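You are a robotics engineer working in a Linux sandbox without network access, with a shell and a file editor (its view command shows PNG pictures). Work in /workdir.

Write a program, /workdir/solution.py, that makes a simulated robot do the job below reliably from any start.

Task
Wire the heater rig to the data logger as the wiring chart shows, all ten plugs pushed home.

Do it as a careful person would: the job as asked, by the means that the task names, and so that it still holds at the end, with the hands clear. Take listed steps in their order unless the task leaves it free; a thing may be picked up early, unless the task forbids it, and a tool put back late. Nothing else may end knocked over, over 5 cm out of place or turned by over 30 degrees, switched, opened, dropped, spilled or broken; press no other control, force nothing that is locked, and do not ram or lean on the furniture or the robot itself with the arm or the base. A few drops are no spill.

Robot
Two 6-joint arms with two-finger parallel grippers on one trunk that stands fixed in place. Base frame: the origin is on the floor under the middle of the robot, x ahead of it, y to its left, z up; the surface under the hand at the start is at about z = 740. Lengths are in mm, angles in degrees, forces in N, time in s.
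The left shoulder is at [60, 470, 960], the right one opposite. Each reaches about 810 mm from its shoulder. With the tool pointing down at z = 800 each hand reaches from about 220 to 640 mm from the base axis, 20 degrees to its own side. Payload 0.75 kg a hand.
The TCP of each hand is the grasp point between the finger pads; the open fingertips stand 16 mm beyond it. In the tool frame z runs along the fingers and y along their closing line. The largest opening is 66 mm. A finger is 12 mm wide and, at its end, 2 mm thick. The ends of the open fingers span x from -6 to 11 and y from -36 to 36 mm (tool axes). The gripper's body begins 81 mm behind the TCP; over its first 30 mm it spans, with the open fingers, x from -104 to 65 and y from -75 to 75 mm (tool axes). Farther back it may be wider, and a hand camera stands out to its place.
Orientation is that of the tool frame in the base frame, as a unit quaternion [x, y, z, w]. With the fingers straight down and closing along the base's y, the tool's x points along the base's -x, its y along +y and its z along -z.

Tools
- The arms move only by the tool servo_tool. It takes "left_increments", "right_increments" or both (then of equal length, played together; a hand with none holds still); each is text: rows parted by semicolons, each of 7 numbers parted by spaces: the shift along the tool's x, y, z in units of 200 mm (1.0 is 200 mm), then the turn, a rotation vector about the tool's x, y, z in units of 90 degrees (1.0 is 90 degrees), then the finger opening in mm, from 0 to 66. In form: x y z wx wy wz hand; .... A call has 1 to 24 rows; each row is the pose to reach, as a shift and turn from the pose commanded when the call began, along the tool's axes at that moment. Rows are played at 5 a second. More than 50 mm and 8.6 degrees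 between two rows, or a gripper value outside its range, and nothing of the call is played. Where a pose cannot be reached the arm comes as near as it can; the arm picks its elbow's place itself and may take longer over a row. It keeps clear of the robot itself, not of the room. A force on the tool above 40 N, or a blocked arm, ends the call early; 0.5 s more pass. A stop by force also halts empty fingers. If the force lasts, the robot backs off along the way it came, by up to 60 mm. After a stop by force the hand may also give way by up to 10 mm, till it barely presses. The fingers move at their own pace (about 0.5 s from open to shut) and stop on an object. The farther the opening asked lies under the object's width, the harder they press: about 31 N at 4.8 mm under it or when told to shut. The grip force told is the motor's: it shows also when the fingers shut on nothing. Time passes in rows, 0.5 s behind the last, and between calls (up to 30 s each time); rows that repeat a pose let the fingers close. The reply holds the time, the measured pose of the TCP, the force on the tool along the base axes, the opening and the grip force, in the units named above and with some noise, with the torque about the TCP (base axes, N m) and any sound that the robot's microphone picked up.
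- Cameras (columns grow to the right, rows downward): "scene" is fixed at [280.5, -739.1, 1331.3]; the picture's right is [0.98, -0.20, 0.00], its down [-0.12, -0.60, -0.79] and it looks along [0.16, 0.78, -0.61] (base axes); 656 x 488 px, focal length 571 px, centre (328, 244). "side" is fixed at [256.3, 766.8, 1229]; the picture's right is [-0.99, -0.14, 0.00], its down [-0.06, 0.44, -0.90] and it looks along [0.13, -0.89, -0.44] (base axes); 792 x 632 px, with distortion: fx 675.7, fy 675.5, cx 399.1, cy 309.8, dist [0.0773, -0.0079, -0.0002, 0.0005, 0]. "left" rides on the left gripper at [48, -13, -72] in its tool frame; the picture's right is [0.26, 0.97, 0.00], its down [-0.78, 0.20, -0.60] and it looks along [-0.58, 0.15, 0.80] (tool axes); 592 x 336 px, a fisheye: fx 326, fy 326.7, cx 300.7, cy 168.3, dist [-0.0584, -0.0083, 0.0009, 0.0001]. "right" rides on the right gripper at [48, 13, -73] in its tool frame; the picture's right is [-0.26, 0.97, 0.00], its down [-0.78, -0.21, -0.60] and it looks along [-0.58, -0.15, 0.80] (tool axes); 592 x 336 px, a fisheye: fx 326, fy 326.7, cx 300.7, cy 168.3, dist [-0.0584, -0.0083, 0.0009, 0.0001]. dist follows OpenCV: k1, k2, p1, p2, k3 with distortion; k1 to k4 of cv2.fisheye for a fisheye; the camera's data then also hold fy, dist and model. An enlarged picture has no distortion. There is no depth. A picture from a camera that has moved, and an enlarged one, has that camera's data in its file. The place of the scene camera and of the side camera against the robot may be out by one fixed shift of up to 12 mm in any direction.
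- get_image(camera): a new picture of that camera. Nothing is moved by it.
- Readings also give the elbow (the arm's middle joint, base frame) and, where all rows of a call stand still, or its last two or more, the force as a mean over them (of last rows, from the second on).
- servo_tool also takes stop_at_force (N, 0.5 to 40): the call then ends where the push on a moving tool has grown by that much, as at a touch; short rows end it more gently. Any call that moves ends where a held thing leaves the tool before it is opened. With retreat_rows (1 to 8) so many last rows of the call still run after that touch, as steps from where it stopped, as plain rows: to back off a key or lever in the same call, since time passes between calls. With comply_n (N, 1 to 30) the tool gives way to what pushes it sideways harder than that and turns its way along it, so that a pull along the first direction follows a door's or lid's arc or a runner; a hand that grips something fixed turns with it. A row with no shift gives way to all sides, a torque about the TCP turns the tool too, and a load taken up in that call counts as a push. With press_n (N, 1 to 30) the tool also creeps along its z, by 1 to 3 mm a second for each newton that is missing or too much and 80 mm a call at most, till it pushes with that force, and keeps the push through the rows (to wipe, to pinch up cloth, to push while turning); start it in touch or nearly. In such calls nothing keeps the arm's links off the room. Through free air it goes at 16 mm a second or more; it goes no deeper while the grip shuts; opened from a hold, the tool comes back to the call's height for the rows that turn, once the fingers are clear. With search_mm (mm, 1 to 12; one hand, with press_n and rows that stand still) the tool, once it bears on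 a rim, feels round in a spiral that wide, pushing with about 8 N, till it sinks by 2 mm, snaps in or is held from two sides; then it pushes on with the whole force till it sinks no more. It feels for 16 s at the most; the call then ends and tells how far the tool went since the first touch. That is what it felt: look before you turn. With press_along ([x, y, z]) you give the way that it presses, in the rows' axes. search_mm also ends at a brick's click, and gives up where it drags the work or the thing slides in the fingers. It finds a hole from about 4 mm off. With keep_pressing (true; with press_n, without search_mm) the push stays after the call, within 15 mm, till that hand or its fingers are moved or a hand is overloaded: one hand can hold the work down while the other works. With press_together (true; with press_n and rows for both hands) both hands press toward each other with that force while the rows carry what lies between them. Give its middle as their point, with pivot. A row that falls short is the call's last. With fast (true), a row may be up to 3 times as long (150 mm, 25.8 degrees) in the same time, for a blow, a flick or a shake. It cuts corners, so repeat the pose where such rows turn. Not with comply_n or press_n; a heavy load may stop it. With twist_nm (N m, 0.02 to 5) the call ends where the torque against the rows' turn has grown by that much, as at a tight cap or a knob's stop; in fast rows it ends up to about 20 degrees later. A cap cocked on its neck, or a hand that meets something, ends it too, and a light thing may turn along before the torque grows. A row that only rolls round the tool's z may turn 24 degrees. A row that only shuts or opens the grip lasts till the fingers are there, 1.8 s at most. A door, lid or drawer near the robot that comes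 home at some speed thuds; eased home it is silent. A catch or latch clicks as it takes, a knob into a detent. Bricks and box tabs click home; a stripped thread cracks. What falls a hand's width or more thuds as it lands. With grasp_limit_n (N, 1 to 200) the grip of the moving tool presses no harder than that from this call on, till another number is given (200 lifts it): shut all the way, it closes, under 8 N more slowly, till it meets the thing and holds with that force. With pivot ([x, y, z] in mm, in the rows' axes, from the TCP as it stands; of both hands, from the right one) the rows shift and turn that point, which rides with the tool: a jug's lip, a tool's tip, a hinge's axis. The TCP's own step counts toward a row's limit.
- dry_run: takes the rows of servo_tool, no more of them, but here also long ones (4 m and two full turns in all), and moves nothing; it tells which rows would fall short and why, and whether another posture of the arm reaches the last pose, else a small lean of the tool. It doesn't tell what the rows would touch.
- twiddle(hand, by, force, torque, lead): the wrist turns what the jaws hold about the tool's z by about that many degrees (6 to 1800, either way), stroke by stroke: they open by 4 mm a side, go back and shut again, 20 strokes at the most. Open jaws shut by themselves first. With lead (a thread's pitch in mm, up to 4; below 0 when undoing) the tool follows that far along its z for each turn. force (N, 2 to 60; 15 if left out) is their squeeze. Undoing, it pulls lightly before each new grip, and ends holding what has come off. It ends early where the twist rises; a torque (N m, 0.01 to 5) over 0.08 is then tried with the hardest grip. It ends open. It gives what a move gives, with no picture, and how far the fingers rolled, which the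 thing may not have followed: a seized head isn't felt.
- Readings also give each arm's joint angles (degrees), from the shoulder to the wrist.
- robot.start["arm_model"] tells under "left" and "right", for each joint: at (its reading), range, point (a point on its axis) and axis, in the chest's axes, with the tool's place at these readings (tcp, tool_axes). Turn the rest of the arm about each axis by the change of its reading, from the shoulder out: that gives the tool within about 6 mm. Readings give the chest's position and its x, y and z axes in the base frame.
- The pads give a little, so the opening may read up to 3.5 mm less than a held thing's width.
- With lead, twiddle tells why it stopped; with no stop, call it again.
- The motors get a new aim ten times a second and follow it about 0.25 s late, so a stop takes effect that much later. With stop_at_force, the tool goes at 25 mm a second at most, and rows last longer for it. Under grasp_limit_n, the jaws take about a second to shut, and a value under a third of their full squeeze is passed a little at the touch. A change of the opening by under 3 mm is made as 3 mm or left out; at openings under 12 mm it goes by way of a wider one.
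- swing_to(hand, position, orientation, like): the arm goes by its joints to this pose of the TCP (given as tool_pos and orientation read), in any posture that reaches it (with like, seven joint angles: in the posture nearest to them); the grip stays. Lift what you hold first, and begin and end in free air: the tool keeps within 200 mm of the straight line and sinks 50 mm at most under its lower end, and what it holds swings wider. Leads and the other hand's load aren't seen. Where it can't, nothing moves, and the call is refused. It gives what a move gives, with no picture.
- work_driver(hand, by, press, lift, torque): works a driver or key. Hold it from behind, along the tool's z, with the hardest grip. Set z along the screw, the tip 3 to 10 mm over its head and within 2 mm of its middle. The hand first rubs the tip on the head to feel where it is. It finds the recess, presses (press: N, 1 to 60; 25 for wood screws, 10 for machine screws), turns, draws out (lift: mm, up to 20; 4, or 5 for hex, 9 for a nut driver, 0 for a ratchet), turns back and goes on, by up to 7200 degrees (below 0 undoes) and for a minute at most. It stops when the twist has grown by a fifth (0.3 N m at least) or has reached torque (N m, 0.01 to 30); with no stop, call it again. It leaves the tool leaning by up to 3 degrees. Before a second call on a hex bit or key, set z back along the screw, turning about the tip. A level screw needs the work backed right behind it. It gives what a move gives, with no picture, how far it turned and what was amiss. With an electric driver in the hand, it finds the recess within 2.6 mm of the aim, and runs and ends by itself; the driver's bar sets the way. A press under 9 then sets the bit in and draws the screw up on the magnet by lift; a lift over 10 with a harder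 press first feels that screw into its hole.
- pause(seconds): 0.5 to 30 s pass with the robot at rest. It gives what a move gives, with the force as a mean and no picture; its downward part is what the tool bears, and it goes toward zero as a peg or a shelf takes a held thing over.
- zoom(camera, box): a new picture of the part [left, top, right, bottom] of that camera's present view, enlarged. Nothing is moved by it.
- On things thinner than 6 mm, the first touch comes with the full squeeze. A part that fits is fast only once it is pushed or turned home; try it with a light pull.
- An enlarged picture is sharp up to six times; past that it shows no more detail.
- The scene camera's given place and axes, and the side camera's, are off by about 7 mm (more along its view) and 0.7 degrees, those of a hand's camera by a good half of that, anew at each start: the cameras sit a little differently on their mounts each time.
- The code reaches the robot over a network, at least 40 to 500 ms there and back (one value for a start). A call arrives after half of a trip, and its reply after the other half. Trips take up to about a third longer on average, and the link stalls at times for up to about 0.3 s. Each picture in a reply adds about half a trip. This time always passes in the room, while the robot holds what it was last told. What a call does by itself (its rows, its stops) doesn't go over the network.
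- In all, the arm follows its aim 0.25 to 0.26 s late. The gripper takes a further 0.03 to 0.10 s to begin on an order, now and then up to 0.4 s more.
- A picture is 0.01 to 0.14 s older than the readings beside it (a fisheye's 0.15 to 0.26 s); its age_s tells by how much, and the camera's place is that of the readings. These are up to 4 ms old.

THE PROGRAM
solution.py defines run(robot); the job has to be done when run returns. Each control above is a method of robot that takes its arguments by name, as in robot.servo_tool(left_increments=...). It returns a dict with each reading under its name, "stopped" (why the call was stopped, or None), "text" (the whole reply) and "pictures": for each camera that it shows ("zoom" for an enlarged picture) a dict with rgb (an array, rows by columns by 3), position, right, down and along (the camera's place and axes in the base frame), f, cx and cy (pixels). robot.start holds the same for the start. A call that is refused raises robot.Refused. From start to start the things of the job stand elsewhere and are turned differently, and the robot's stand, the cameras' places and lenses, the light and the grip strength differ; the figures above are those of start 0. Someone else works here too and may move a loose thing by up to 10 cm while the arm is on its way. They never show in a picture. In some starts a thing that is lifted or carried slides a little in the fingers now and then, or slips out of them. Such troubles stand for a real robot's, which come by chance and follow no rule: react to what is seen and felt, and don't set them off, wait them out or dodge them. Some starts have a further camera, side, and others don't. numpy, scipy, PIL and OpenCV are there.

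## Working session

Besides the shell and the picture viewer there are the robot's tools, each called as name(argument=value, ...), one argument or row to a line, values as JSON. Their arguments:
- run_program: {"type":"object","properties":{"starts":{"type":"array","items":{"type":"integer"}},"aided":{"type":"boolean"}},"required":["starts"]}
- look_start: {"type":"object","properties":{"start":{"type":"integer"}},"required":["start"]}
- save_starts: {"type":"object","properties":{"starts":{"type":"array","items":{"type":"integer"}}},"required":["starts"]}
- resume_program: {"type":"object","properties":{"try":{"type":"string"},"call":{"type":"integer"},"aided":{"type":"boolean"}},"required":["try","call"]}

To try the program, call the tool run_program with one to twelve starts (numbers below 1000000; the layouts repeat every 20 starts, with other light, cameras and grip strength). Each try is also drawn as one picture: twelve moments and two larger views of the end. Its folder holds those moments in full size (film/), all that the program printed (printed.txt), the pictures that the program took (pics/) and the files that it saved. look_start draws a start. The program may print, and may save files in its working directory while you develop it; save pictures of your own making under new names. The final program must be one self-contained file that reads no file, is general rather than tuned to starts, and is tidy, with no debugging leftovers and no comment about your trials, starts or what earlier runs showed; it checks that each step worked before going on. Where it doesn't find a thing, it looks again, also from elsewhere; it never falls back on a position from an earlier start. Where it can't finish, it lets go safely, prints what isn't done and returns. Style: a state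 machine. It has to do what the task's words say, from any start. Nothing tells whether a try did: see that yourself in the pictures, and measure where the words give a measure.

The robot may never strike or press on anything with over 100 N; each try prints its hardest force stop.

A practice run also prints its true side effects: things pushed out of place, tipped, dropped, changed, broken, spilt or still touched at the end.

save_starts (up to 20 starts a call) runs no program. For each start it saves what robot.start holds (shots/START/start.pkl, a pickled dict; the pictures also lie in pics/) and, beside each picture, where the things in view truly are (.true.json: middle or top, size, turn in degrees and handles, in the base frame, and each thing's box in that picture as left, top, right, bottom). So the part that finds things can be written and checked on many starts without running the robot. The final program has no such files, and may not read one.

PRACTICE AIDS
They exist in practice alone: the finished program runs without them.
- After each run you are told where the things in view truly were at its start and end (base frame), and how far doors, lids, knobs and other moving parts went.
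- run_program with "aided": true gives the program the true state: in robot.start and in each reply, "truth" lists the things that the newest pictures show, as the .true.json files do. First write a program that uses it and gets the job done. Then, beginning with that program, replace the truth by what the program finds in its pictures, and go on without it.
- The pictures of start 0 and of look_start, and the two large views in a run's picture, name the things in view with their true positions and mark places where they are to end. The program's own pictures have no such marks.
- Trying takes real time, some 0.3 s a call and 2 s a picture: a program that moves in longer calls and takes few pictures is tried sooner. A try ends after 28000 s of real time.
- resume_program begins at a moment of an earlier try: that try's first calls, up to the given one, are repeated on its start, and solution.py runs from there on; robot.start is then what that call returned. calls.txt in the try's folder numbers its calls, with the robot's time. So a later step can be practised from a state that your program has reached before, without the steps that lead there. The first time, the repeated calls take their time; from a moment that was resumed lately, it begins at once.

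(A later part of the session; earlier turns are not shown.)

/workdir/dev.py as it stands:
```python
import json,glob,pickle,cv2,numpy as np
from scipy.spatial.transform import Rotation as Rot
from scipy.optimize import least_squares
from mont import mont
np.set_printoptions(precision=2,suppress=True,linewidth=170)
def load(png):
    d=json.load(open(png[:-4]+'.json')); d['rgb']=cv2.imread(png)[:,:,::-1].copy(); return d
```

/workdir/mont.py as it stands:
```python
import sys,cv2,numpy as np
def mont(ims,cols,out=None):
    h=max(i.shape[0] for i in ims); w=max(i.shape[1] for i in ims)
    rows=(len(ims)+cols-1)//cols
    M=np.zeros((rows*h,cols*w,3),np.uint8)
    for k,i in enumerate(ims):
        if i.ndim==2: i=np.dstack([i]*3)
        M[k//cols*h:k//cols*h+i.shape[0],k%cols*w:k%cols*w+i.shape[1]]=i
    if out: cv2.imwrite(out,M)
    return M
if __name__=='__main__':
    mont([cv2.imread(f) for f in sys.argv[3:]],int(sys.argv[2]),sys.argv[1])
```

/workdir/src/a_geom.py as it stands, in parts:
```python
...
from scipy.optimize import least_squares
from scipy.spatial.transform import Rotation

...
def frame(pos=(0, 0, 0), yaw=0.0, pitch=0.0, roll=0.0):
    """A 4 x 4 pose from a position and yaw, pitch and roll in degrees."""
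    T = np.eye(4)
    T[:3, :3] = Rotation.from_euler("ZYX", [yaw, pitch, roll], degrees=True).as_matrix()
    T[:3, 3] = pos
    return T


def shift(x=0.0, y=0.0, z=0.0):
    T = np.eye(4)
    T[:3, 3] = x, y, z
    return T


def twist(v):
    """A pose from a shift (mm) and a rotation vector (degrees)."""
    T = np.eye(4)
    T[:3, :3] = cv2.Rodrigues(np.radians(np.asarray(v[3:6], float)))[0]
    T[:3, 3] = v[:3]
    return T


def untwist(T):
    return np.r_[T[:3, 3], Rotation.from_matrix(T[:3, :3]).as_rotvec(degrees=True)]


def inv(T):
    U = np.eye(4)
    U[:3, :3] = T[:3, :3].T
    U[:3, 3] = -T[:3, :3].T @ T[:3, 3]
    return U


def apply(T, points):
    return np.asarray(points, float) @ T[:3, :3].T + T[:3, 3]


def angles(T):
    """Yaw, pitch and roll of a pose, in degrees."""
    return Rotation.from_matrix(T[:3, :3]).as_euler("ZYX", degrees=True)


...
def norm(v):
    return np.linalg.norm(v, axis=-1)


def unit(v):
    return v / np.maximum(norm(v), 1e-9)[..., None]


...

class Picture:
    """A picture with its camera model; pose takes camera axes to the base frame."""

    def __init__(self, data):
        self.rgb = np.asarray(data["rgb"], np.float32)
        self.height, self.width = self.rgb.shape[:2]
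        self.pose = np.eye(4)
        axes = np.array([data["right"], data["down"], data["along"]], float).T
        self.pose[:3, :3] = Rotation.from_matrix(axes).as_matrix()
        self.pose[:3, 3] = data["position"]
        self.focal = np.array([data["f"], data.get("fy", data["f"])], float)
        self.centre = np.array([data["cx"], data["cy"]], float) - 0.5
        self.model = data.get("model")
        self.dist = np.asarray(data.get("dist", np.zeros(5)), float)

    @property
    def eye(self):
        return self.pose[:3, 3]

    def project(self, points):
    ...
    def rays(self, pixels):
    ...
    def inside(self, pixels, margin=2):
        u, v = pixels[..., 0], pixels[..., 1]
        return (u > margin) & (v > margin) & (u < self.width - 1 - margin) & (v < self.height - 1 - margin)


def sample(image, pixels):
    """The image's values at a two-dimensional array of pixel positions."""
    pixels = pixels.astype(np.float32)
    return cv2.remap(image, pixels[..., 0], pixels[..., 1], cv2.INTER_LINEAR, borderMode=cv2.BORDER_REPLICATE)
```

View /workdir/v/a.png

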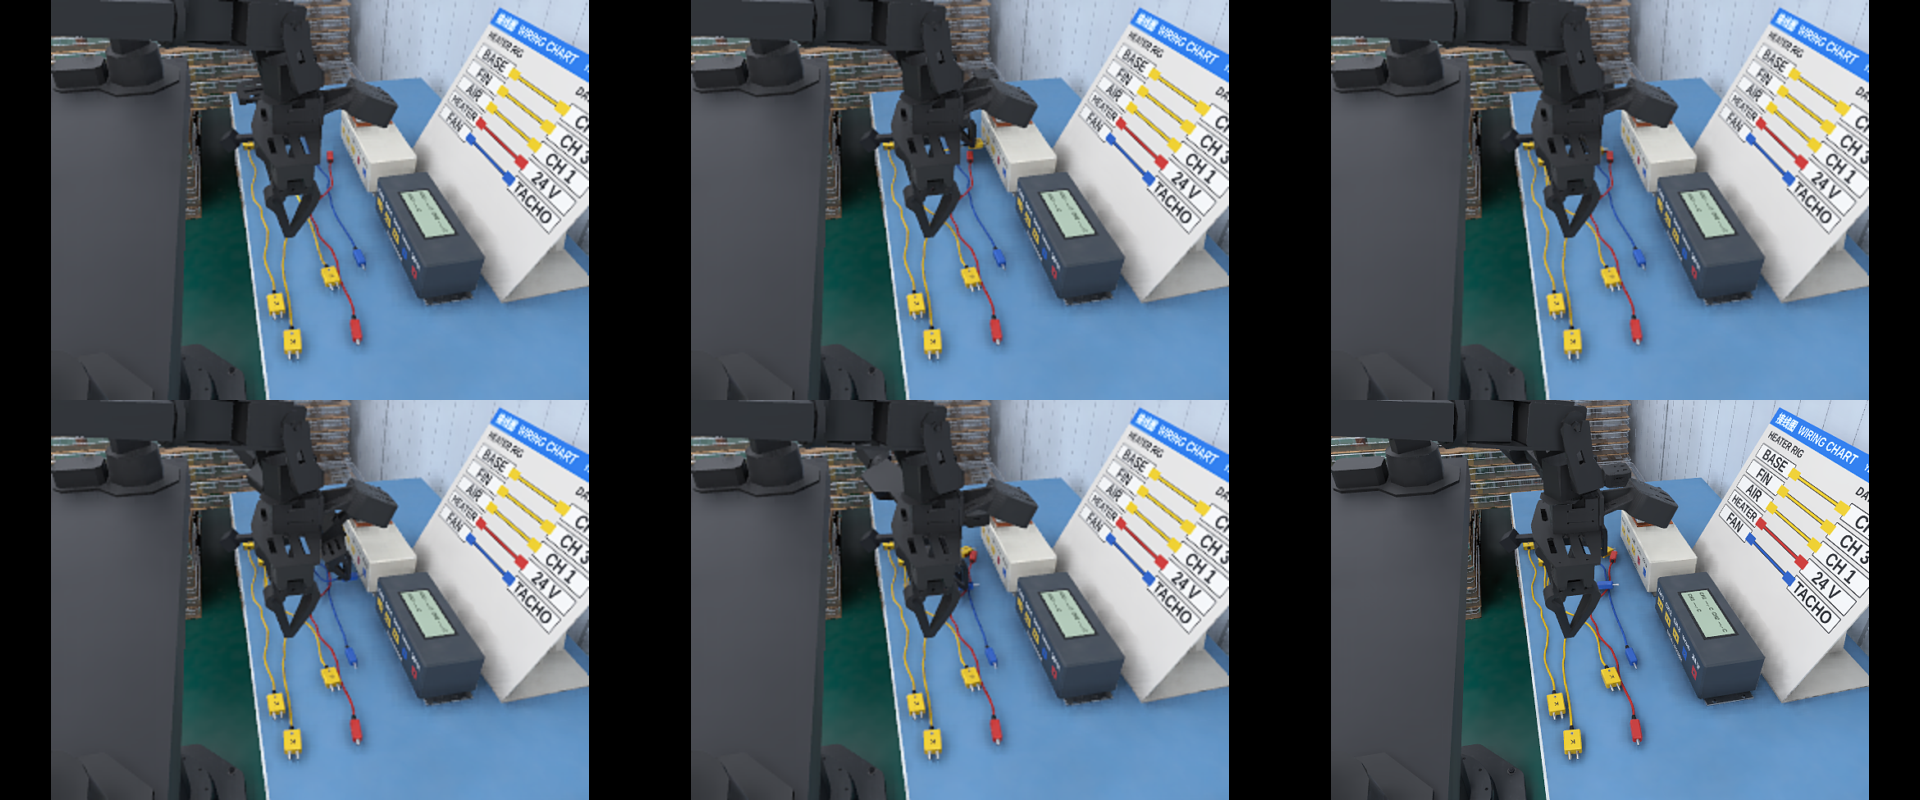

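```bash
cd /workdir; cat > t.py <<'E'
from dev import *
st,log=pickle.load(open('runs/004_start0/log.pkl','rb'))
a=[log[k][2]['pictures']['zoom']['rgb'][:,:,::-1] for k in (7,9,18,20)]
b=cv2.imread('runs/002_start0/pics/013_zoom.png')[200:480,140:400]; b=cv2.resize(b,None,fx=2.1,fy=2.1,interpolation=cv2.INTER_CUBIC)
c=cv2.imread('runs/002_start0/pics/009_zoom.png')[0:200,230:480]; c=cv2.resize(c,None,fx=2.3,fy=2.3,interpolation=cv2.INTER_CUBIC)
mont(a+[b,c],3,'v/a.png')
for k in (7,9,18,20): print(log[k][2]['pictures']['zoom']['f'],log[k][2]['text'])
E
python3 t.py
```

```text
715.9 2.20 times; it has an f, cx and cy of its own
941.8 2.89 times; it has an f, cx and cy of its own
715.9 2.20 times; it has an f, cx and cy of its own
941.8 2.89 times; it has an f, cx and cy of its own
```

View /workdir/v/a.png

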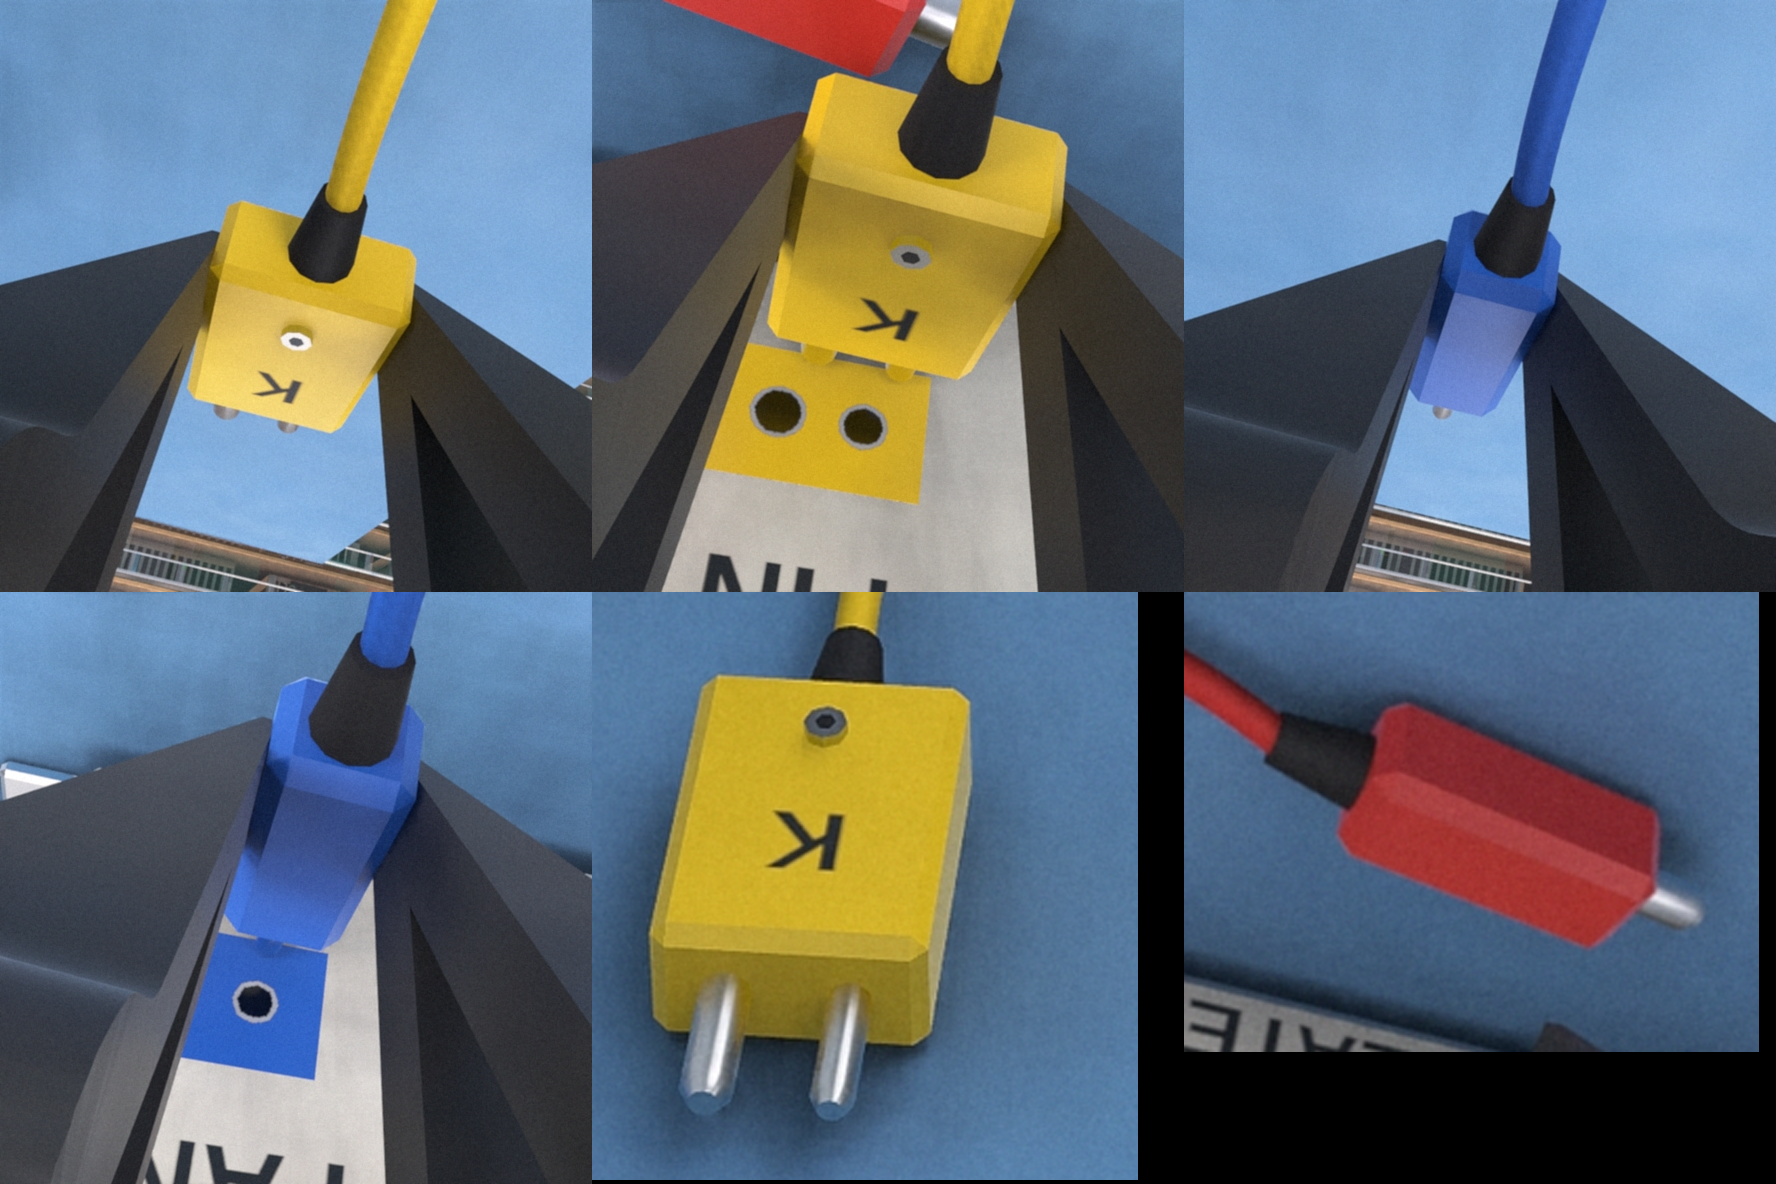

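```bash
cd /workdir; python3 - <<'E'
s=open('src/a_geom.py').read()
s=s.replace("from scipy.spatial.transform import Rotation","from scipy.spatial import ConvexHull\nfrom scipy.spatial.transform import Rotation")
s=s.replace('''        self.dist = np.asarray(data.get("dist", np.zeros(5)), float)
''','''        self.dist = np.asarray(data.get("dist", np.zeros(5)), float)
        self.cues = colour_cues(cv2.GaussianBlur(self.rgb, (0, 0), 0.8))
''')
s=s.replace('''class Picture:''','''YELLOW, RED, BLUE, DARK = range(4)


def colour_cues(rgb):
    """How yellow, red, blue and dark each pixel is; the first three ignore shading."""
    r, g, b = np.moveaxis(np.log(rgb + 20.0), -1, 0)
    return np.stack([np.minimum(r, g + 0.15) - b, r - np.maximum(g, b), b - np.maximum(g, r), -(r + g + b) / 3], -1)


class Picture:''')
open('src/a_geom.py','w').write(s)
E
cat > src/b_edges.py <<'E'


# ---------------------------------------------------------------- fitting a model's edges to a picture

class Edges:
    """Points on a model's edges. The cue is higher on the side that inward points to (either side if it is 0)."""

    def __init__(self, points=(), tangents=(), inward=(), cue=0):
        self.points = np.reshape(points, (-1, 3))
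        self.tangents = np.broadcast_to(np.reshape(tangents, (-1, 3)), self.points.shape)
        self.inward = np.broadcast_to(np.reshape(inward, (-1, 3)), self.points.shape)
        self.cue = np.broadcast_to(cue, len(self.points))

    @staticmethod
    def line(a, b, inward, cue, step=1.0, margin=0.4):
        a, b = np.asarray(a, float), np.asarray(b, float)
        length = norm(b - a)
        along = np.linspace(margin, length - margin, max(2, int(length / step)))
        return Edges(a + along[:, None] * unit(b - a), unit(b - a), inward, cue)

    @staticmethod
    def ring(centre, radius, cue, count=12):
        """A circle about the x axis whose inside has more of the cue."""
        turn = np.linspace(0, 2 * np.pi, count, endpoint=False)
        out = np.c_[0 * turn, np.cos(turn), np.sin(turn)]
        return Edges(centre + radius * out, np.cross([1, 0, 0], out), -out, cue)

    @staticmethod
    def join(parts):
        fields = ("points", "tangents", "inward", "cue")
        return Edges(*(np.concatenate([getattr(part, name) for part in parts]) for name in fields))

    def __getitem__(self, keep):
        return Edges(self.points[keep], self.tangents[keep], self.inward[keep], self.cue[keep])

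    def __len__(self):
        return len(self.points)


class Sighting:
    """Where the edges of a model, taken to be at some pose, are found in a picture."""

    def __init__(self, picture, pose, edges, reach_mm, hidden=None):
        pixels = picture.project(apply(pose, edges.points))
        keep = picture.inside(pixels, 4)
        if hidden is not None:
            keep[keep] = ~hidden[np.rint(pixels[keep, 1]).astype(int), np.rint(pixels[keep, 0]).astype(int)]
        edges, pixels = edges[keep], pixels[keep]
        self.picture, self.expected = picture, len(edges)
        self.edges, self.pixels, self.normals = edges, pixels, pixels
        self.scale = picture.focal[0] / norm(pose[:3, 3] - picture.eye)
        if not len(edges):
            return
        along = unit(picture.project(apply(pose, edges.points + 0.1 * edges.tangents)) - pixels)
        normals = along[:, ::-1] * [1, -1]
        side = ((picture.project(apply(pose, edges.points + 0.1 * edges.inward)) - pixels) * normals).sum(1)
        normals = normals * np.where(side > 0, -1, 1)[:, None]
        reach = max(2.0, reach_mm * self.scale)
        offsets = np.arange(-np.ceil(reach) - 2, np.ceil(reach) + 2.1, 0.5)

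        def profile(image, middle, steps):
            line = middle[:, None] + steps[None, :, None] * normals[:, None]
            return sum(sample(image, line + k * along[:, None]) for k in (-1.5, 0, 1.5)) / 3

        rows = np.arange(len(edges))
        cue = profile(picture.cues, pixels, offsets)[rows, :, edges.cue]
        drop = cue[:, :-6] - cue[:, 6:]
        unsigned = norm(edges.inward) == 0
        drop[unsigned] = np.abs(drop[unsigned])
        least = np.where(unsigned, 0.03, 0.07)[:, None]
        peak = (drop[:, 1:-1] >= drop[:, :-2]) & (drop[:, 1:-1] > drop[:, 2:]) & (drop[:, 1:-1] > least)
        offsets = offsets[4:-4]
        score = peak * np.sqrt(np.clip(drop[:, 1:-1], 0, 0.6)) * np.exp(-0.5 * (offsets / reach) ** 2)
        pixels = pixels + offsets[score.argmax(1)][:, None] * normals
        colours = profile(picture.rgb, pixels, np.arange(-2.5, 2.6, 0.5))
        step = colours[:, :2].mean(1) - colours[:, -2:].mean(1)
        share = ((colours - colours[:, -2:].mean(1, keepdims=True)) * step[:, None]).sum(2)
        share = np.clip(share / np.maximum((step ** 2).sum(1), 1e-6)[:, None], 0, 1)
        pixels = pixels + ((share.mean(1) - 0.5) * 5.5)[:, None] * normals
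        found = score.max(1) > 0
        self.edges, self.pixels, self.normals = edges[found], pixels[found], normals[found]

    def misfit(self, pose):
        """How far each point lies from its edge, in pixels."""
        return ((self.picture.project(apply(pose, self.edges.points)) - self.pixels) * self.normals).sum(1)

    def agreeing(self, pose):
        return int((np.abs(self.misfit(pose)) < max(0.7, 0.12 * self.scale)).sum())


def fit_pose(picture, start, edges_of, reaches, prior=None, spread=(20, 20, 20, 10, 10, 10), hidden=None):
    """Fits a pose by ever shorter searches for its edges; gives it with the share and count of points that agree."""
    pose, prior = start, start if prior is None else prior
    spread = np.asarray(spread, float)
    for reach in reaches:
        seen = Sighting(picture, pose, edges_of(pose), reach, hidden)
        if len(seen.edges) < 8:
            return pose, 0.0, 0
        noise = max(0.4, 0.05 * seen.scale, 0.25 * reach * seen.scale)
        for _ in range(4):
            misfit = seen.misfit(pose)
            slope = np.array([seen.misfit(pose @ twist(0.01 * e)) - misfit for e in np.eye(6)]).T / 0.01
            weight = 0.25 / (noise ** 2 + misfit ** 2) * (np.abs(misfit) < 4 * noise)
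            matrix = slope.T @ (slope * weight[:, None]) + np.diag(spread ** -2)
            pull = slope.T @ (misfit * weight) + untwist(inv(prior) @ pose) / spread ** 2
            pose = pose @ twist(-np.linalg.solve(matrix, pull))
    count = seen.agreeing(pose)
    return pose, count / seen.expected, count


def fill_hull(mask, pixels):
    hull = cv2.convexHull(np.clip(np.rint(pixels), -1e4, 1e4).astype(np.int32))
    cv2.fillConvexPoly(mask, hull, 1)
E
cat > src/c_plug.py <<'E'


# ---------------------------------------------------------------- the plugs

class PlugShape:
    """A plug: a chamfered block behind x = 0 with pins along x, z to the side of the K, and a black boot behind."""

    def __init__(self, name, cue, length, width, height, chamfer, pin_length, pins, boot):
        self.name, self.cue, self.pins, self.pin_length = name, cue, pins, pin_length
        self.length, self.width, self.height, self.boot = length, width, height, boot
        half = np.array([length, width, height]) / 2
        self.middle = np.array([-length / 2, 0, 0])
        self.corners = self.middle + np.array([np.array(signs) * (half - chamfer * (1 - axis))
                                               for signs in itertools.product((-1, 1), repeat=3)
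                                               for axis in np.eye(3)])
        planes = np.unique(np.round(ConvexHull(self.corners).equations, 5), axis=0)
        on_plane = np.abs(self.corners @ planes[:, :3].T + planes[:, 3]) < 1e-2
        self.sides = [(self.corners[i], self.corners[j], planes[on_plane[i] & on_plane[j]])
                      for i, j in itertools.combinations(range(len(self.corners)), 2)
                      if (on_plane[i] & on_plane[j]).sum() == 2]
        self.boot_points = np.concatenate([Edges.ring(np.array([-length, 0, 0]), boot[0], DARK).points,
                                           Edges.ring(np.array([-length - boot[2], 0, 0]), boot[1], DARK).points])

    def edges(self, eye, creases):
        """The edges seen from this point of the plug's frame: the outline, the boot and, if asked, the creases."""
        parts = []
        for a, b, planes in self.sides:
            facing = planes[:, :3] @ unit(eye - (a + b) / 2)
            if facing.max() > 0 > facing.min():
                parts.append(Edges.line(a, b, self.middle - (a + b) / 2, self.cue, 0.7))
            elif creases and facing.min() > 0.2 and norm(b - a) > 5:
                parts.append(Edges.line(a, b, np.zeros(3), DARK, 1.0, 0.8))
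        body = Edges.join(parts)
        body = body[~self.behind_boot(eye, body.points)]
        wide, narrow, length = self.boot
        if eye[0] > -self.length:
            return body
        across = unit(np.cross([1, 0, 0], eye))
        foot = Edges.ring(np.array([-self.length, 0, 0]), wide, DARK, 24)
        parts = [body, foot[foot.inward @ unit(eye * [0, 1, 1]) < -0.1]]
        for side in (across, -across):
            parts.append(Edges.line([-self.length, 0, 0] + wide * side,
                                    [-self.length - length, 0, 0] + narrow * side, -side, DARK, 1.0, 1.0))
        return Edges.join(parts)

    def behind_boot(self, eye, points):
        reach = np.linspace(0, 25, 26)[None, :, None]
        path = points[:, None] + reach * unit(eye - points)[:, None]
        back = -self.length - path[..., 0]
        radius = np.interp(back, [0, self.boot[2]], self.boot[:2]) + 0.5
        return ((back > 0) & (norm(path[..., 1:]) < radius)).any(1)

    def fit(self, picture, start, reaches=(3, 2, 1), **options):
        """The plug's pose from its outline, then sharpened by its creases."""
        def edges_of(creases):
            return lambda pose: self.edges(apply(inv(pose), picture.eye), creases)

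        options.setdefault("prior", start)
        pose, share, count = fit_pose(picture, start, edges_of(False), reaches + (0.6,), **options)
        if share > 0.3:
            pose = fit_pose(picture, pose, edges_of(True), (0.5, 0.3, 0.3), **options)[0]
            seen = Sighting(picture, pose, edges_of(False)(pose), 0.4, options.get("hidden"))
            share = seen.agreeing(pose) / max(seen.expected, 1)
        return pose, share


THERMOCOUPLE = PlugShape("yellow", YELLOW, 34, 25, 13, 1.5, 14, ((5.55, 2.0), (-5.55, 2.4)), (4, 2.8, 9))
HEATER = PlugShape("red", RED, 34, 14, 13, 2.5, 11, ((0, 2.75),), (4, 2.8, 9))
FAN = PlugShape("blue", BLUE, 34, 14, 13, 2.5, 15, ((0, 1.75),), (4, 2.8, 9))
E
cat >> dev.py <<'E'
def src(g,*names):
    import glob
    for f in sorted(glob.glob('/workdir/src/*.py')):
        if not names or f.split('/')[-1][0] in names: exec(compile(open(f).read(),f,'exec'),g)
def tool(r,h):
    T=np.eye(4); T[:3,:3]=Rot.from_quat(r[h+'_orientation']).as_matrix(); T[:3,3]=r[h+'_tool_pos']; return T
def draw(p,sets,k=1,crop=None):
    im=cv2.resize(np.clip(p.rgb[:,:,::-1],0,255).astype(np.uint8),None,fx=k,fy=k,interpolation=cv2.INTER_CUBIC)
    allp=[]
    for P,c in sets:
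        U=(p.project(P)+.5)*k-.5 if np.shape(P)[-1]==3 else (P+.5)*k-.5
        allp.append(U.reshape(-1,2))
        for u in U.reshape(-1,2):
            if abs(u).max()<1e4: cv2.circle(im,(int(u[0]*16),int(u[1]*16)),10,c,-1,cv2.LINE_AA,4)
    if crop:
        m=np.concatenate(allp); m=(m.min(0)+m.max(0))/2; im=cv2.getRectSubPix(im,(crop,crop),(float(round(m[0]))-.5,float(round(m[1]))-.5))
    return im
E
cat > t.py <<'E'
from dev import *
src(globals())
st,log=pickle.load(open('runs/004_start0/log.pkl','rb'))
def blobinit(p,sh,T):
    # shift so that the projected hull best covers the colour
    m=(p.cues[...,sh.cue]>{YELLOW:.35,RED:.4,BLUE:.38}[sh.cue]).astype(np.float32)
    U=p.project(apply(T,sh.corners)); t=np.zeros(m.shape,np.uint8); fill_hull(t,U)
    x,y,w,h=cv2.boundingRect(t); x0,y0=max(x-15,0),max(y-15,0); t=t[y0:y+h+15,x0:x+w+15].astype(np.float32)*2-1
    r=cv2.matchTemplate(m,t,cv2.TM_CCORR); _,_,_,loc=cv2.minMaxLoc(r); d=np.array(loc)-[x0,y0]
    c=apply(T,sh.middle); q=p.eye+p.rays(p.project(c)+d)*norm(c-p.eye); return shift(*(q-c))@T
items={YELLOW:[],BLUE:[],RED:[]}
Y0=frame([375,280,746.5],94)@shift(14.5); B0=frame([450,315,746.5],92)@shift(14)
for k,(n,c,z,r) in enumerate(log):
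    sh,T=(THERMOCOUPLE,Y0) if k<11 else (FAN,B0)
    if c=='scene' or (c=='side' and n=='pre'): continue
    if n in('up','pre'): T=tool(r,'left')@inv(tool(log[5 if k<11 else 16][3],'left'))@T
    p=Picture(z['pictures']['zoom']); T=blobinit(p,sh,T); T,s=sh.fit(p,T,(4,3,2,2,1)); items[sh.cue].append([p,T]); print(k,n,c,s,T[:3,3],angles(T))
for f,sh,T in(('002_start0/pics/013',THERMOCOUPLE,Y0),('002_start0/pics/013',THERMOCOUPLE,frame([312,242,746.5],90)@shift(14.5)),('002_start0/pics/009',HEATER,frame([491,147,746.5],80)@shift(16))):
    p=Picture(load(f'runs/{f}_zoom.png'))
    if sh is HEATER: T=blobinit(p,sh,T)
    T,s=sh.fit(p,T,(6,4,3,2,2,1)); items[sh.cue].append([p,T]); print(f,s,T[:3,3],angles(T))
st,log9=pickle.load(open('runs/003_start9/log.pkl','rb'))
for k,sh,T in[(k,HEATER,frame([453,118,746.5],87)@shift(16)) for k in(0,8,10,12,18,24)]+[(k,FAN,frame([454,-173,746.5],267)@shift(14)) for k in (1,40,48,42)]:
    p=Picture(log9[k][1]['pictures']['zoom']); T=blobinit(p,sh,T); T,s=sh.fit(p,T,(4,3,2,2,1)); print(k,s,T[:3,3],angles(T))
    if s>.4: items[sh.cue].append([p,T])
pickle.dump({c:[(vars(p),T) for p,T in v] for c,v in items.items()},open('v/items.pkl','wb'))
ims=[]
for sh in (THERMOCOUPLE,HEATER,FAN):
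    for p,T in items[sh.cue][:10]:
        e=sh.edges(apply(inv(T),p.eye),True); k=6.5*norm(T[:3,3]-p.eye)/p.focal[0]
        ims.append(draw(p,[(apply(T,e.points),(255,0,255))],k,330))
mont(ims,6,'v/a.png')
E
python3 t.py
```

```text
0 above left 0.9617224880382775 [369.61 297.76 747.28] [93.99  0.89  3.  ]
1 near left 0.966183574879227 [370.46 298.15 747.4 ] [94.16  0.78  3.01]
2 touch side 0.6994818652849741 [379.79 279.33 723.16] [92.74  7.89  0.91]
4 touch left 0.9619047619047619 [371.14 298.35 747.6 ] [94.22  0.71  2.97]
5 shut side 0.6994818652849741 [382.66 279.02 722.43] [92.38  8.2   1.46]
6 up side 0.8186528497409327 [371.98 311.71 797.93] [94.41 -0.63 -0.14]
7 up left 0.8246445497630331 [371.8  300.85 789.52] [94.46  0.22  3.33]
8 pre left 0.9289099526066351 [525.49 175.09 765.91] [0.74 1.05 3.29]
9 pre left 0.8483412322274881 [525.53 175.09 765.86] [0.75 1.01 3.31]
11 above left 0.7409638554216867 [445.19 330.82 747.34] [92.27  1.72  3.07]
12 near left 0.6627906976744186 [446.69 329.85 748.42] [92.62  2.06  5.79]
13 touch side 0.7784810126582279 [442.98 353.02 765.58] [92.1   0.77  1.96]
15 touch left 0.7710843373493976 [446.74 332.07 746.9 ] [92.54  1.18  1.47]
16 shut side 0.6075949367088608 [444.57 353.04 765.68] [91.7   0.75  1.42]
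17 up side 0.6012658227848101 [443.78 353.45 805.64] [91.95  0.52  1.75]
18 up left 0.5 [446.84 332.82 787.76] [93.08  1.01  2.65]
19 pre left 0.5240963855421686 [523.8   35.74 766.89] [ 0.44  1.81 -0.18]
20 pre left 0.3072289156626506 [522.04  33.14 774.33] [-3.21 -7.8   9.3 ]
002_start0/pics/013 0.6994818652849741 [379.88 278.87 722.64] [92.71  8.06  1.01]
002_start0/pics/013 0.7772020725388601 [311.65 254.45 738.84] [89.99  3.93  0.01]
002_start0/pics/009 0.7823529411764706 [491.85 171.02 747.78] [77.4   2.69 -0.97]
0 0.9880952380952381 [408.17 118.69 762.39] [85.43  1.91 -2.67]
8 1.0 [438.45 138.52 755.  ] [88.19 -0.92  4.23]
10 0.9662162162162162 [440.04 139.89 754.17] [88.42 -1.28  5.11]
12 0.9575757575757575 [440.17 137.   755.05] [87.48  0.89  0.7 ]
18 0.6891891891891891 [442.99 143.22 752.07] [88.85 -0.68  5.15]
24 0.8 [448.37 144.45 750.8 ] [87.39  1.9  -1.05]
1 0.9556962025316456 [ 412.45 -188.39  758.15] [-94.94  -2.4    2.35]
40 0.95 [ 452.19 -181.7   751.58] [-91.52  -1.85  -2.58]
48 0.8606060606060606 [ 449.53 -182.65  752.67] [-90.91   0.44   1.71]
42 0.8352941176470589 [ 453.47 -179.1   749.99] [-90.77   0.27   0.14]
```

View /workdir/v/a.png

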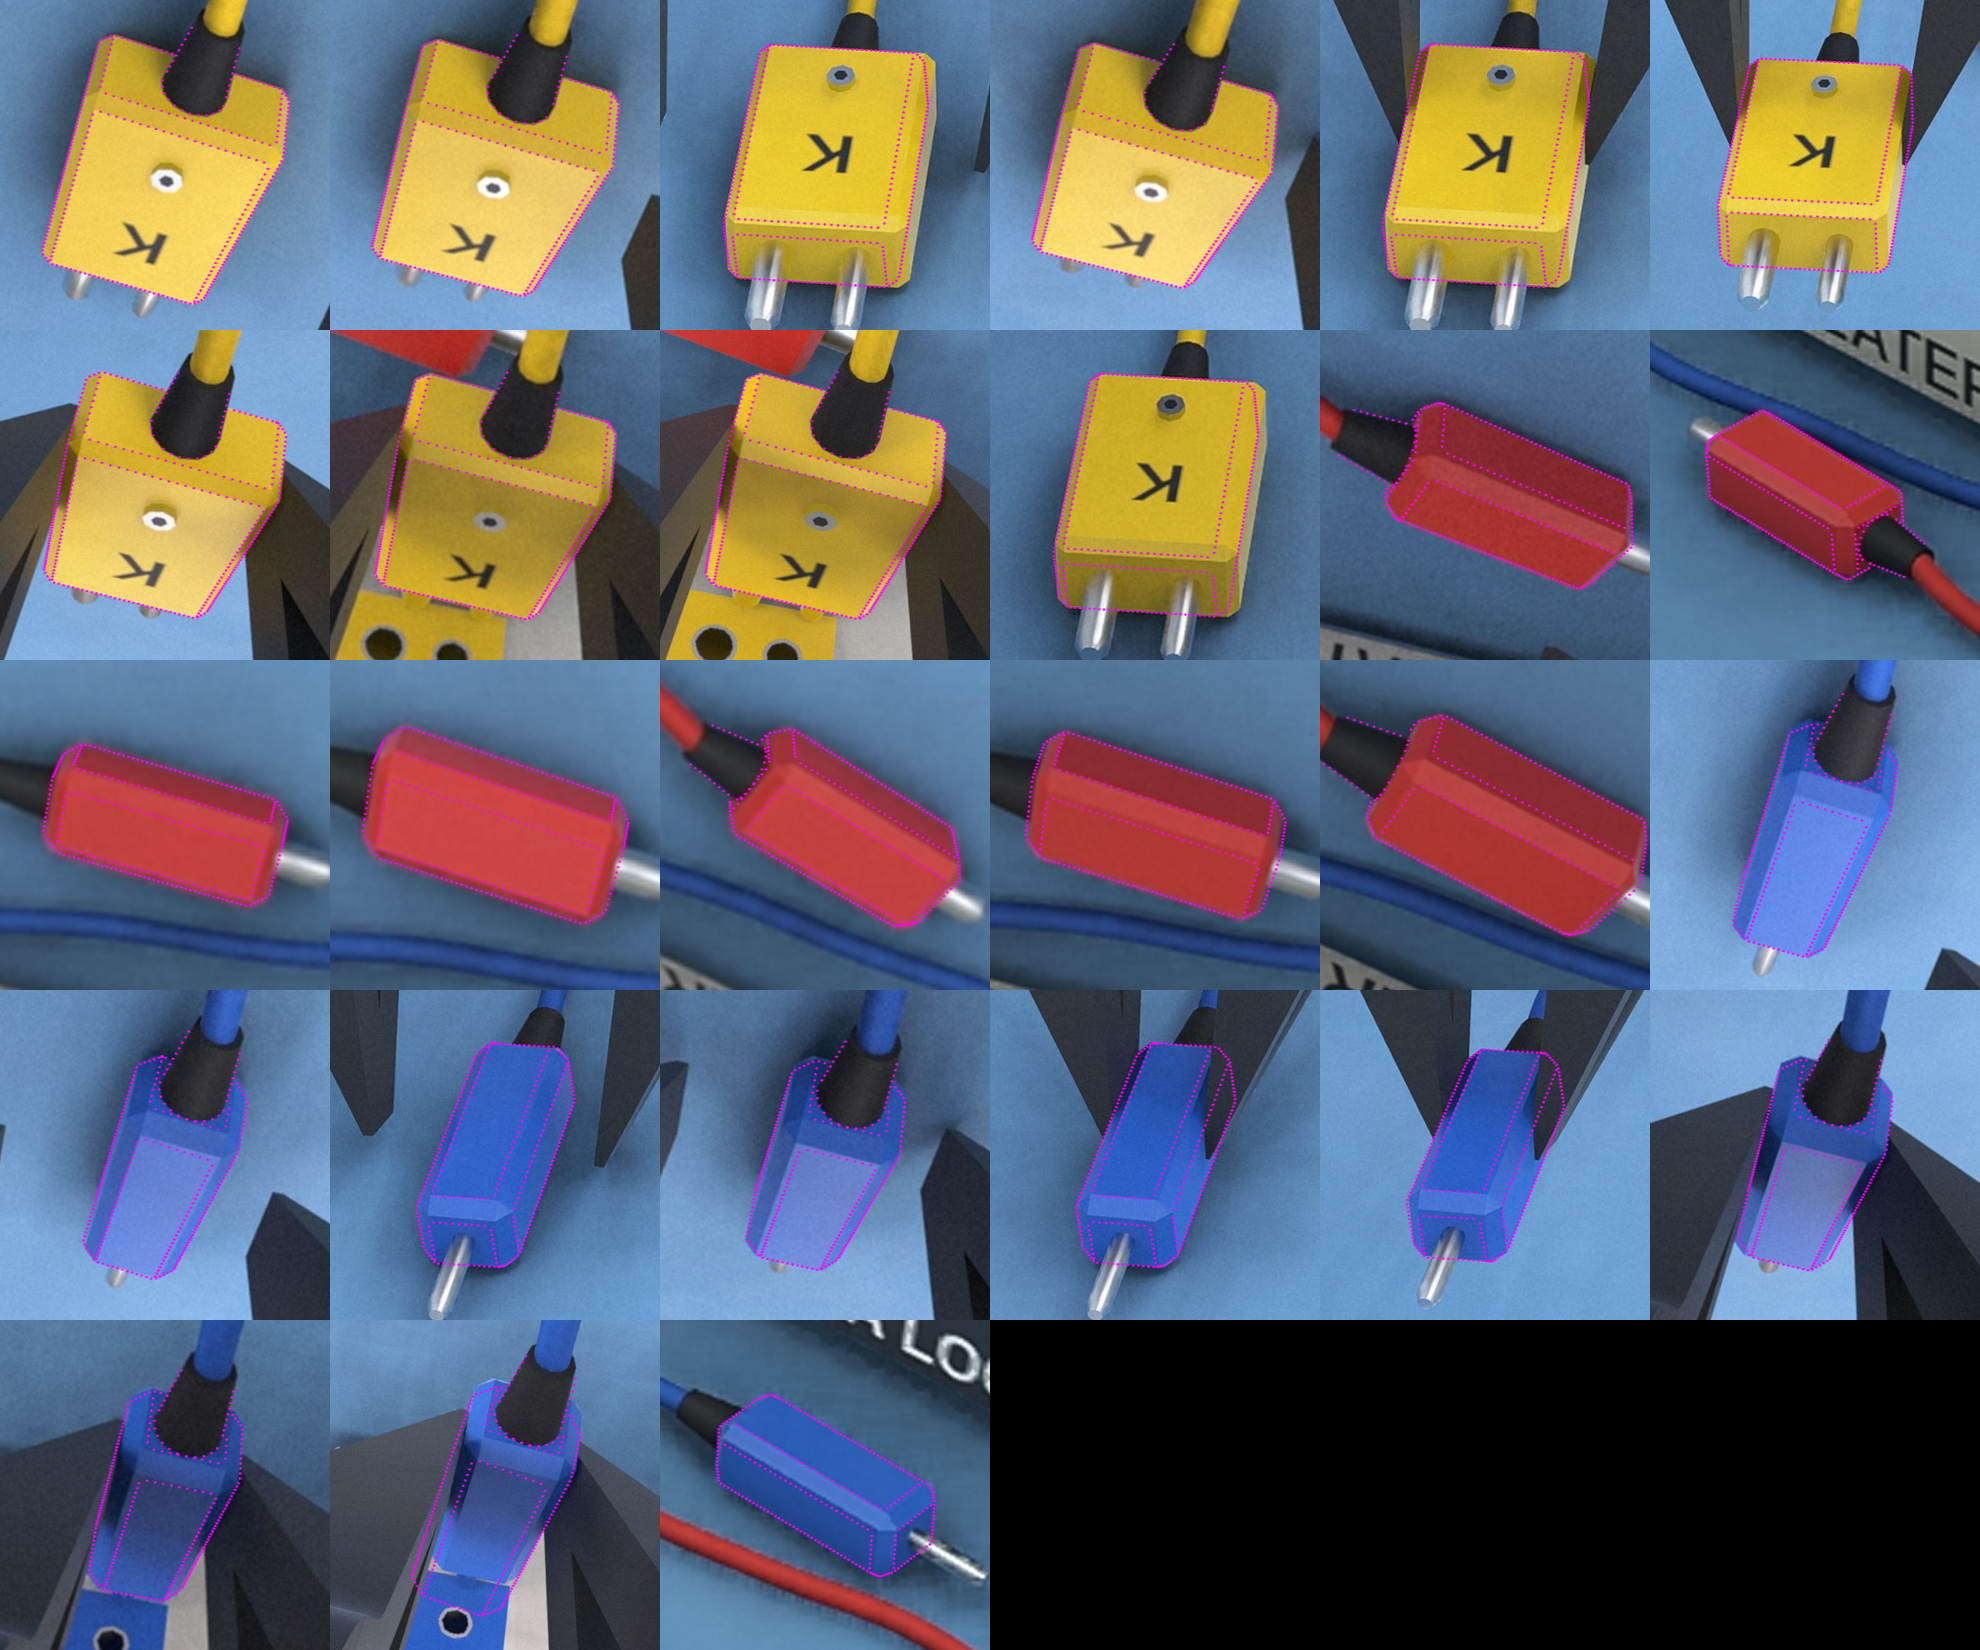

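```bash
cd /workdir; python3 - <<'E'
s=open('src/a_geom.py').read()
s=s.replace('''    return np.stack([np.minimum(r, g + 0.15) - b, r - np.maximum(g, b), b - np.maximum(g, r), -(r + g + b) / 3], -1)''','''    return np.stack([np.clip(np.minimum(r, g + 0.15) - b, -0.2, 0.45), np.clip(r - np.maximum(g, b), -0.1, 0.55),
                     np.clip(b - np.maximum(g, r), 0.1, 0.65), -(r + g + b) / 3], -1)''')
open('src/a_geom.py','w').write(s)
E
python3 t.py >/dev/null; cat > t2.py <<'E'
from dev import *
src(globals())
I=pickle.load(open('v/items.pkl','rb'))
def mk(d):
    p=Picture.__new__(Picture); p.__dict__.update(d); return p
for sh,use in((THERMOCOUPLE,[0,1,2,3,9,10]),(HEATER,[0,2,3,4,5,6]),(FAN,[0,1,2,3,9,11,12])):
    it=[[mk(I[sh.cue][k][0]),I[sh.cue][k][1]] for k in use]
    d=np.array([sh.length,sh.height,1.5 if sh is THERMOCOUPLE else 2.2,4,2.8]); W=sh.width
    make=lambda d:PlugShape(sh.name,sh.cue,d[0],W,d[1],d[2],sh.pin_length,sh.pins,(d[3],d[4],9))
    for rnd in range(5):
        s=make(d); obs=[]
        for x in it:
            x[1],share=s.fit(x[0],x[1],(1.5,1)); eye=apply(inv(x[1]),x[0].eye); e=s.edges(eye,True)
            # linear dependence of each point on the sizes
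            se=Sighting(x[0],x[1],e,.5); P=se.edges.points; J=np.zeros(P.shape+(5,))
            c=d[2]
            for i,q in enumerate(P):
                isboot=se.edges.cue[i]==DARK and norm(se.edges.inward[i])>0
                if isboot:
                    t=(-d[0]-q[0])/9; u=unit(q*[0,1,1]); J[i,0,0]=-1; J[i,:,3]=u*(1-t); J[i,:,4]=u*t; continue
                best=min(s.sides,key=lambda ab:norm(ab[0]-q)+norm(ab[1]-q)-norm(ab[0]-ab[1])); t=norm(q-best[0])/norm(best[1]-best[0])
                for v,w in((best[0],1-t),(best[1],t)):
                    r=v-s.middle; half=np.array([d[0],W,d[1]])/2
                    J[i,0,0]+=w*(-1 if r[0]<0 else 0); J[i,2,1]+=w*np.sign(r[2])/2; J[i,:,2]+=w*-np.sign(r)*(half-abs(r)>.1)
            obs.append((se,J))
        def res(z):
            return np.concatenate([((se.picture.project(apply(x[1]@twist(z[5+6*k:11+6*k]),se.edges.points+J@z[:5]))-se.pixels)*se.normals).sum(1) for k,((se,J),x) in enumerate(zip(obs,it))])
        f=least_squares(res,np.zeros(5+6*len(it)),loss='cauchy',f_scale=.4); d=d+f.x[:5]
        for k,x in enumerate(it): x[1]=x[1]@twist(f.x[5+6*k:11+6*k])
    print(sh.name,'W',W,'L H c boot',d,np.median(abs(f.fun)))
    for x in it: print('   ',x[1][:3,3],angles(x[1]),make(d).fit(x[0],x[1])[1])
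    pickle.dump([(vars(p),T) for p,T in it],open(f'v/it_{sh.name}.pkl','wb'))
E
python3 t2.py
```

```text
yellow W 25 L H c boot [34.1  13.04  1.53  4.08  2.84] 0.09259910445023622
    [369.63 297.68 747.36] [94.01  1.02  3.05] 0.9951690821256038
    [370.48 298.12 747.42] [94.16  0.86  3.04] 0.9951690821256038
    [370.97 310.64 756.73] [94.05 -0.27 -0.27] 0.9336734693877551
    [371.16 298.33 747.6 ] [94.2   0.81  2.96] 0.9952380952380953
    [370.95 310.61 756.69] [94.06 -0.23 -0.17] 0.9030612244897959
    [309.34 271.78 755.98] [90.5  -0.17 -0.47] 0.9326424870466321
red W 14 L H c boot [34.27 13.34  2.06  4.11  2.9 ] 0.11591415438922834
    [496.14 172.6  743.84] [80.29 -0.32  1.12] 0.9827586206896551
    [440.91 138.46 749.43] [87.94 -0.47  2.05] 0.9807692307692307
    [441.85 139.83 748.72] [88.03  0.28  2.03] 0.9935897435897436
    [443.45 140.51 748.13] [88.39 -0.93  2.25] 0.9941520467836257
    [446.56 143.19 746.22] [88.77 -0.52  1.91] 0.9935897435897436
    [451.39 145.74 746.74] [89.52 -0.95  0.8 ] 1.0
blue W 14 L H c boot [34.07 12.95  2.01  4.07  2.86] 0.1133133999557792
    [445.01 331.59 746.41] [92.26  1.48  3.  ] 0.8705882352941177
    [446.18 332.3  746.55] [92.4   1.35  2.96] 0.8497109826589595
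    [445.97 345.77 758.14] [92.5  -0.38 -0.08] 0.95625
    [446.71 332.56 746.42] [92.48  1.33  2.9 ] 0.8875739644970414
    [ 434.19 -176.61  736.85] [-92.97  -0.35  -0.66] 0.94375
    [ 452.01 -183.76  749.01] [-90.99   0.25  -1.09] 0.9761904761904762
    [ 456.34 -182.4   744.97] [-90.71   0.43  -1.67] 0.8372093023255814
```

```bash
cd /workdir; sed -i 's/HEATER = .*/HEATER = PlugShape("red", RED, 34, 14, 13, 2.0, 11, ((0, 2.75),), (4.05, 2.85, 9))/; s/^FAN = .*/FAN = PlugShape("blue", BLUE, 34, 14, 13, 2.0, 15, ((0, 1.75),), (4.05, 2.85, 9))/; s/(4, 2.8, 9))/(4.05, 2.85, 9))/' src/c_plug.py
cat > t2.py <<'E'
from dev import *
src(globals())
def mk(d):
    p=Picture.__new__(Picture); p.__dict__.update(d); return p
def rect(p,T,xr,yr,k,z=0,grid=5):
    X,Y=np.meshgrid(np.arange(xr[0],xr[1],1/k),np.arange(yr[1],yr[0],-1/k))
    im=sample(p.rgb,p.project(apply(T,np.stack([X,Y,0*X+z],-1))))[:,:,::-1].astype(np.uint8).copy()
    for x in range(xr[0],xr[1]):
        u=int((x-xr[0])*k); cv2.line(im,(u,0),(u,im.shape[0] if x%grid==0 else 8),(255,255,255) if x else (0,0,0),1)
        if x%(2*grid)==0: cv2.putText(im,str(x),(u+2,22),0,.4,(0,0,0),1)
    for y in range(yr[0],yr[1]):
        v=int((yr[1]-y)*k); cv2.line(im,(0,v),(im.shape[1] if y%grid==0 else 8,v),(255,255,255) if y else (0,0,0),1)
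    return im
if __name__=='__main__':
  ims=[]
  for sh,use in((THERMOCOUPLE,[2,0]),(HEATER,[0,3]),(FAN,[2,6])):
    it=pickle.load(open(f'v/it_{sh.name}.pkl','rb'))
    for k in use:
        p=mk(it[k][0]); T,s=sh.fit(p,it[k][1]); ims.append(rect(p,T,(-48,20),(-10,10),13))
  mont(ims,2,'v/a.png')
E
python3 t2.py
```

```text
(no output)
```

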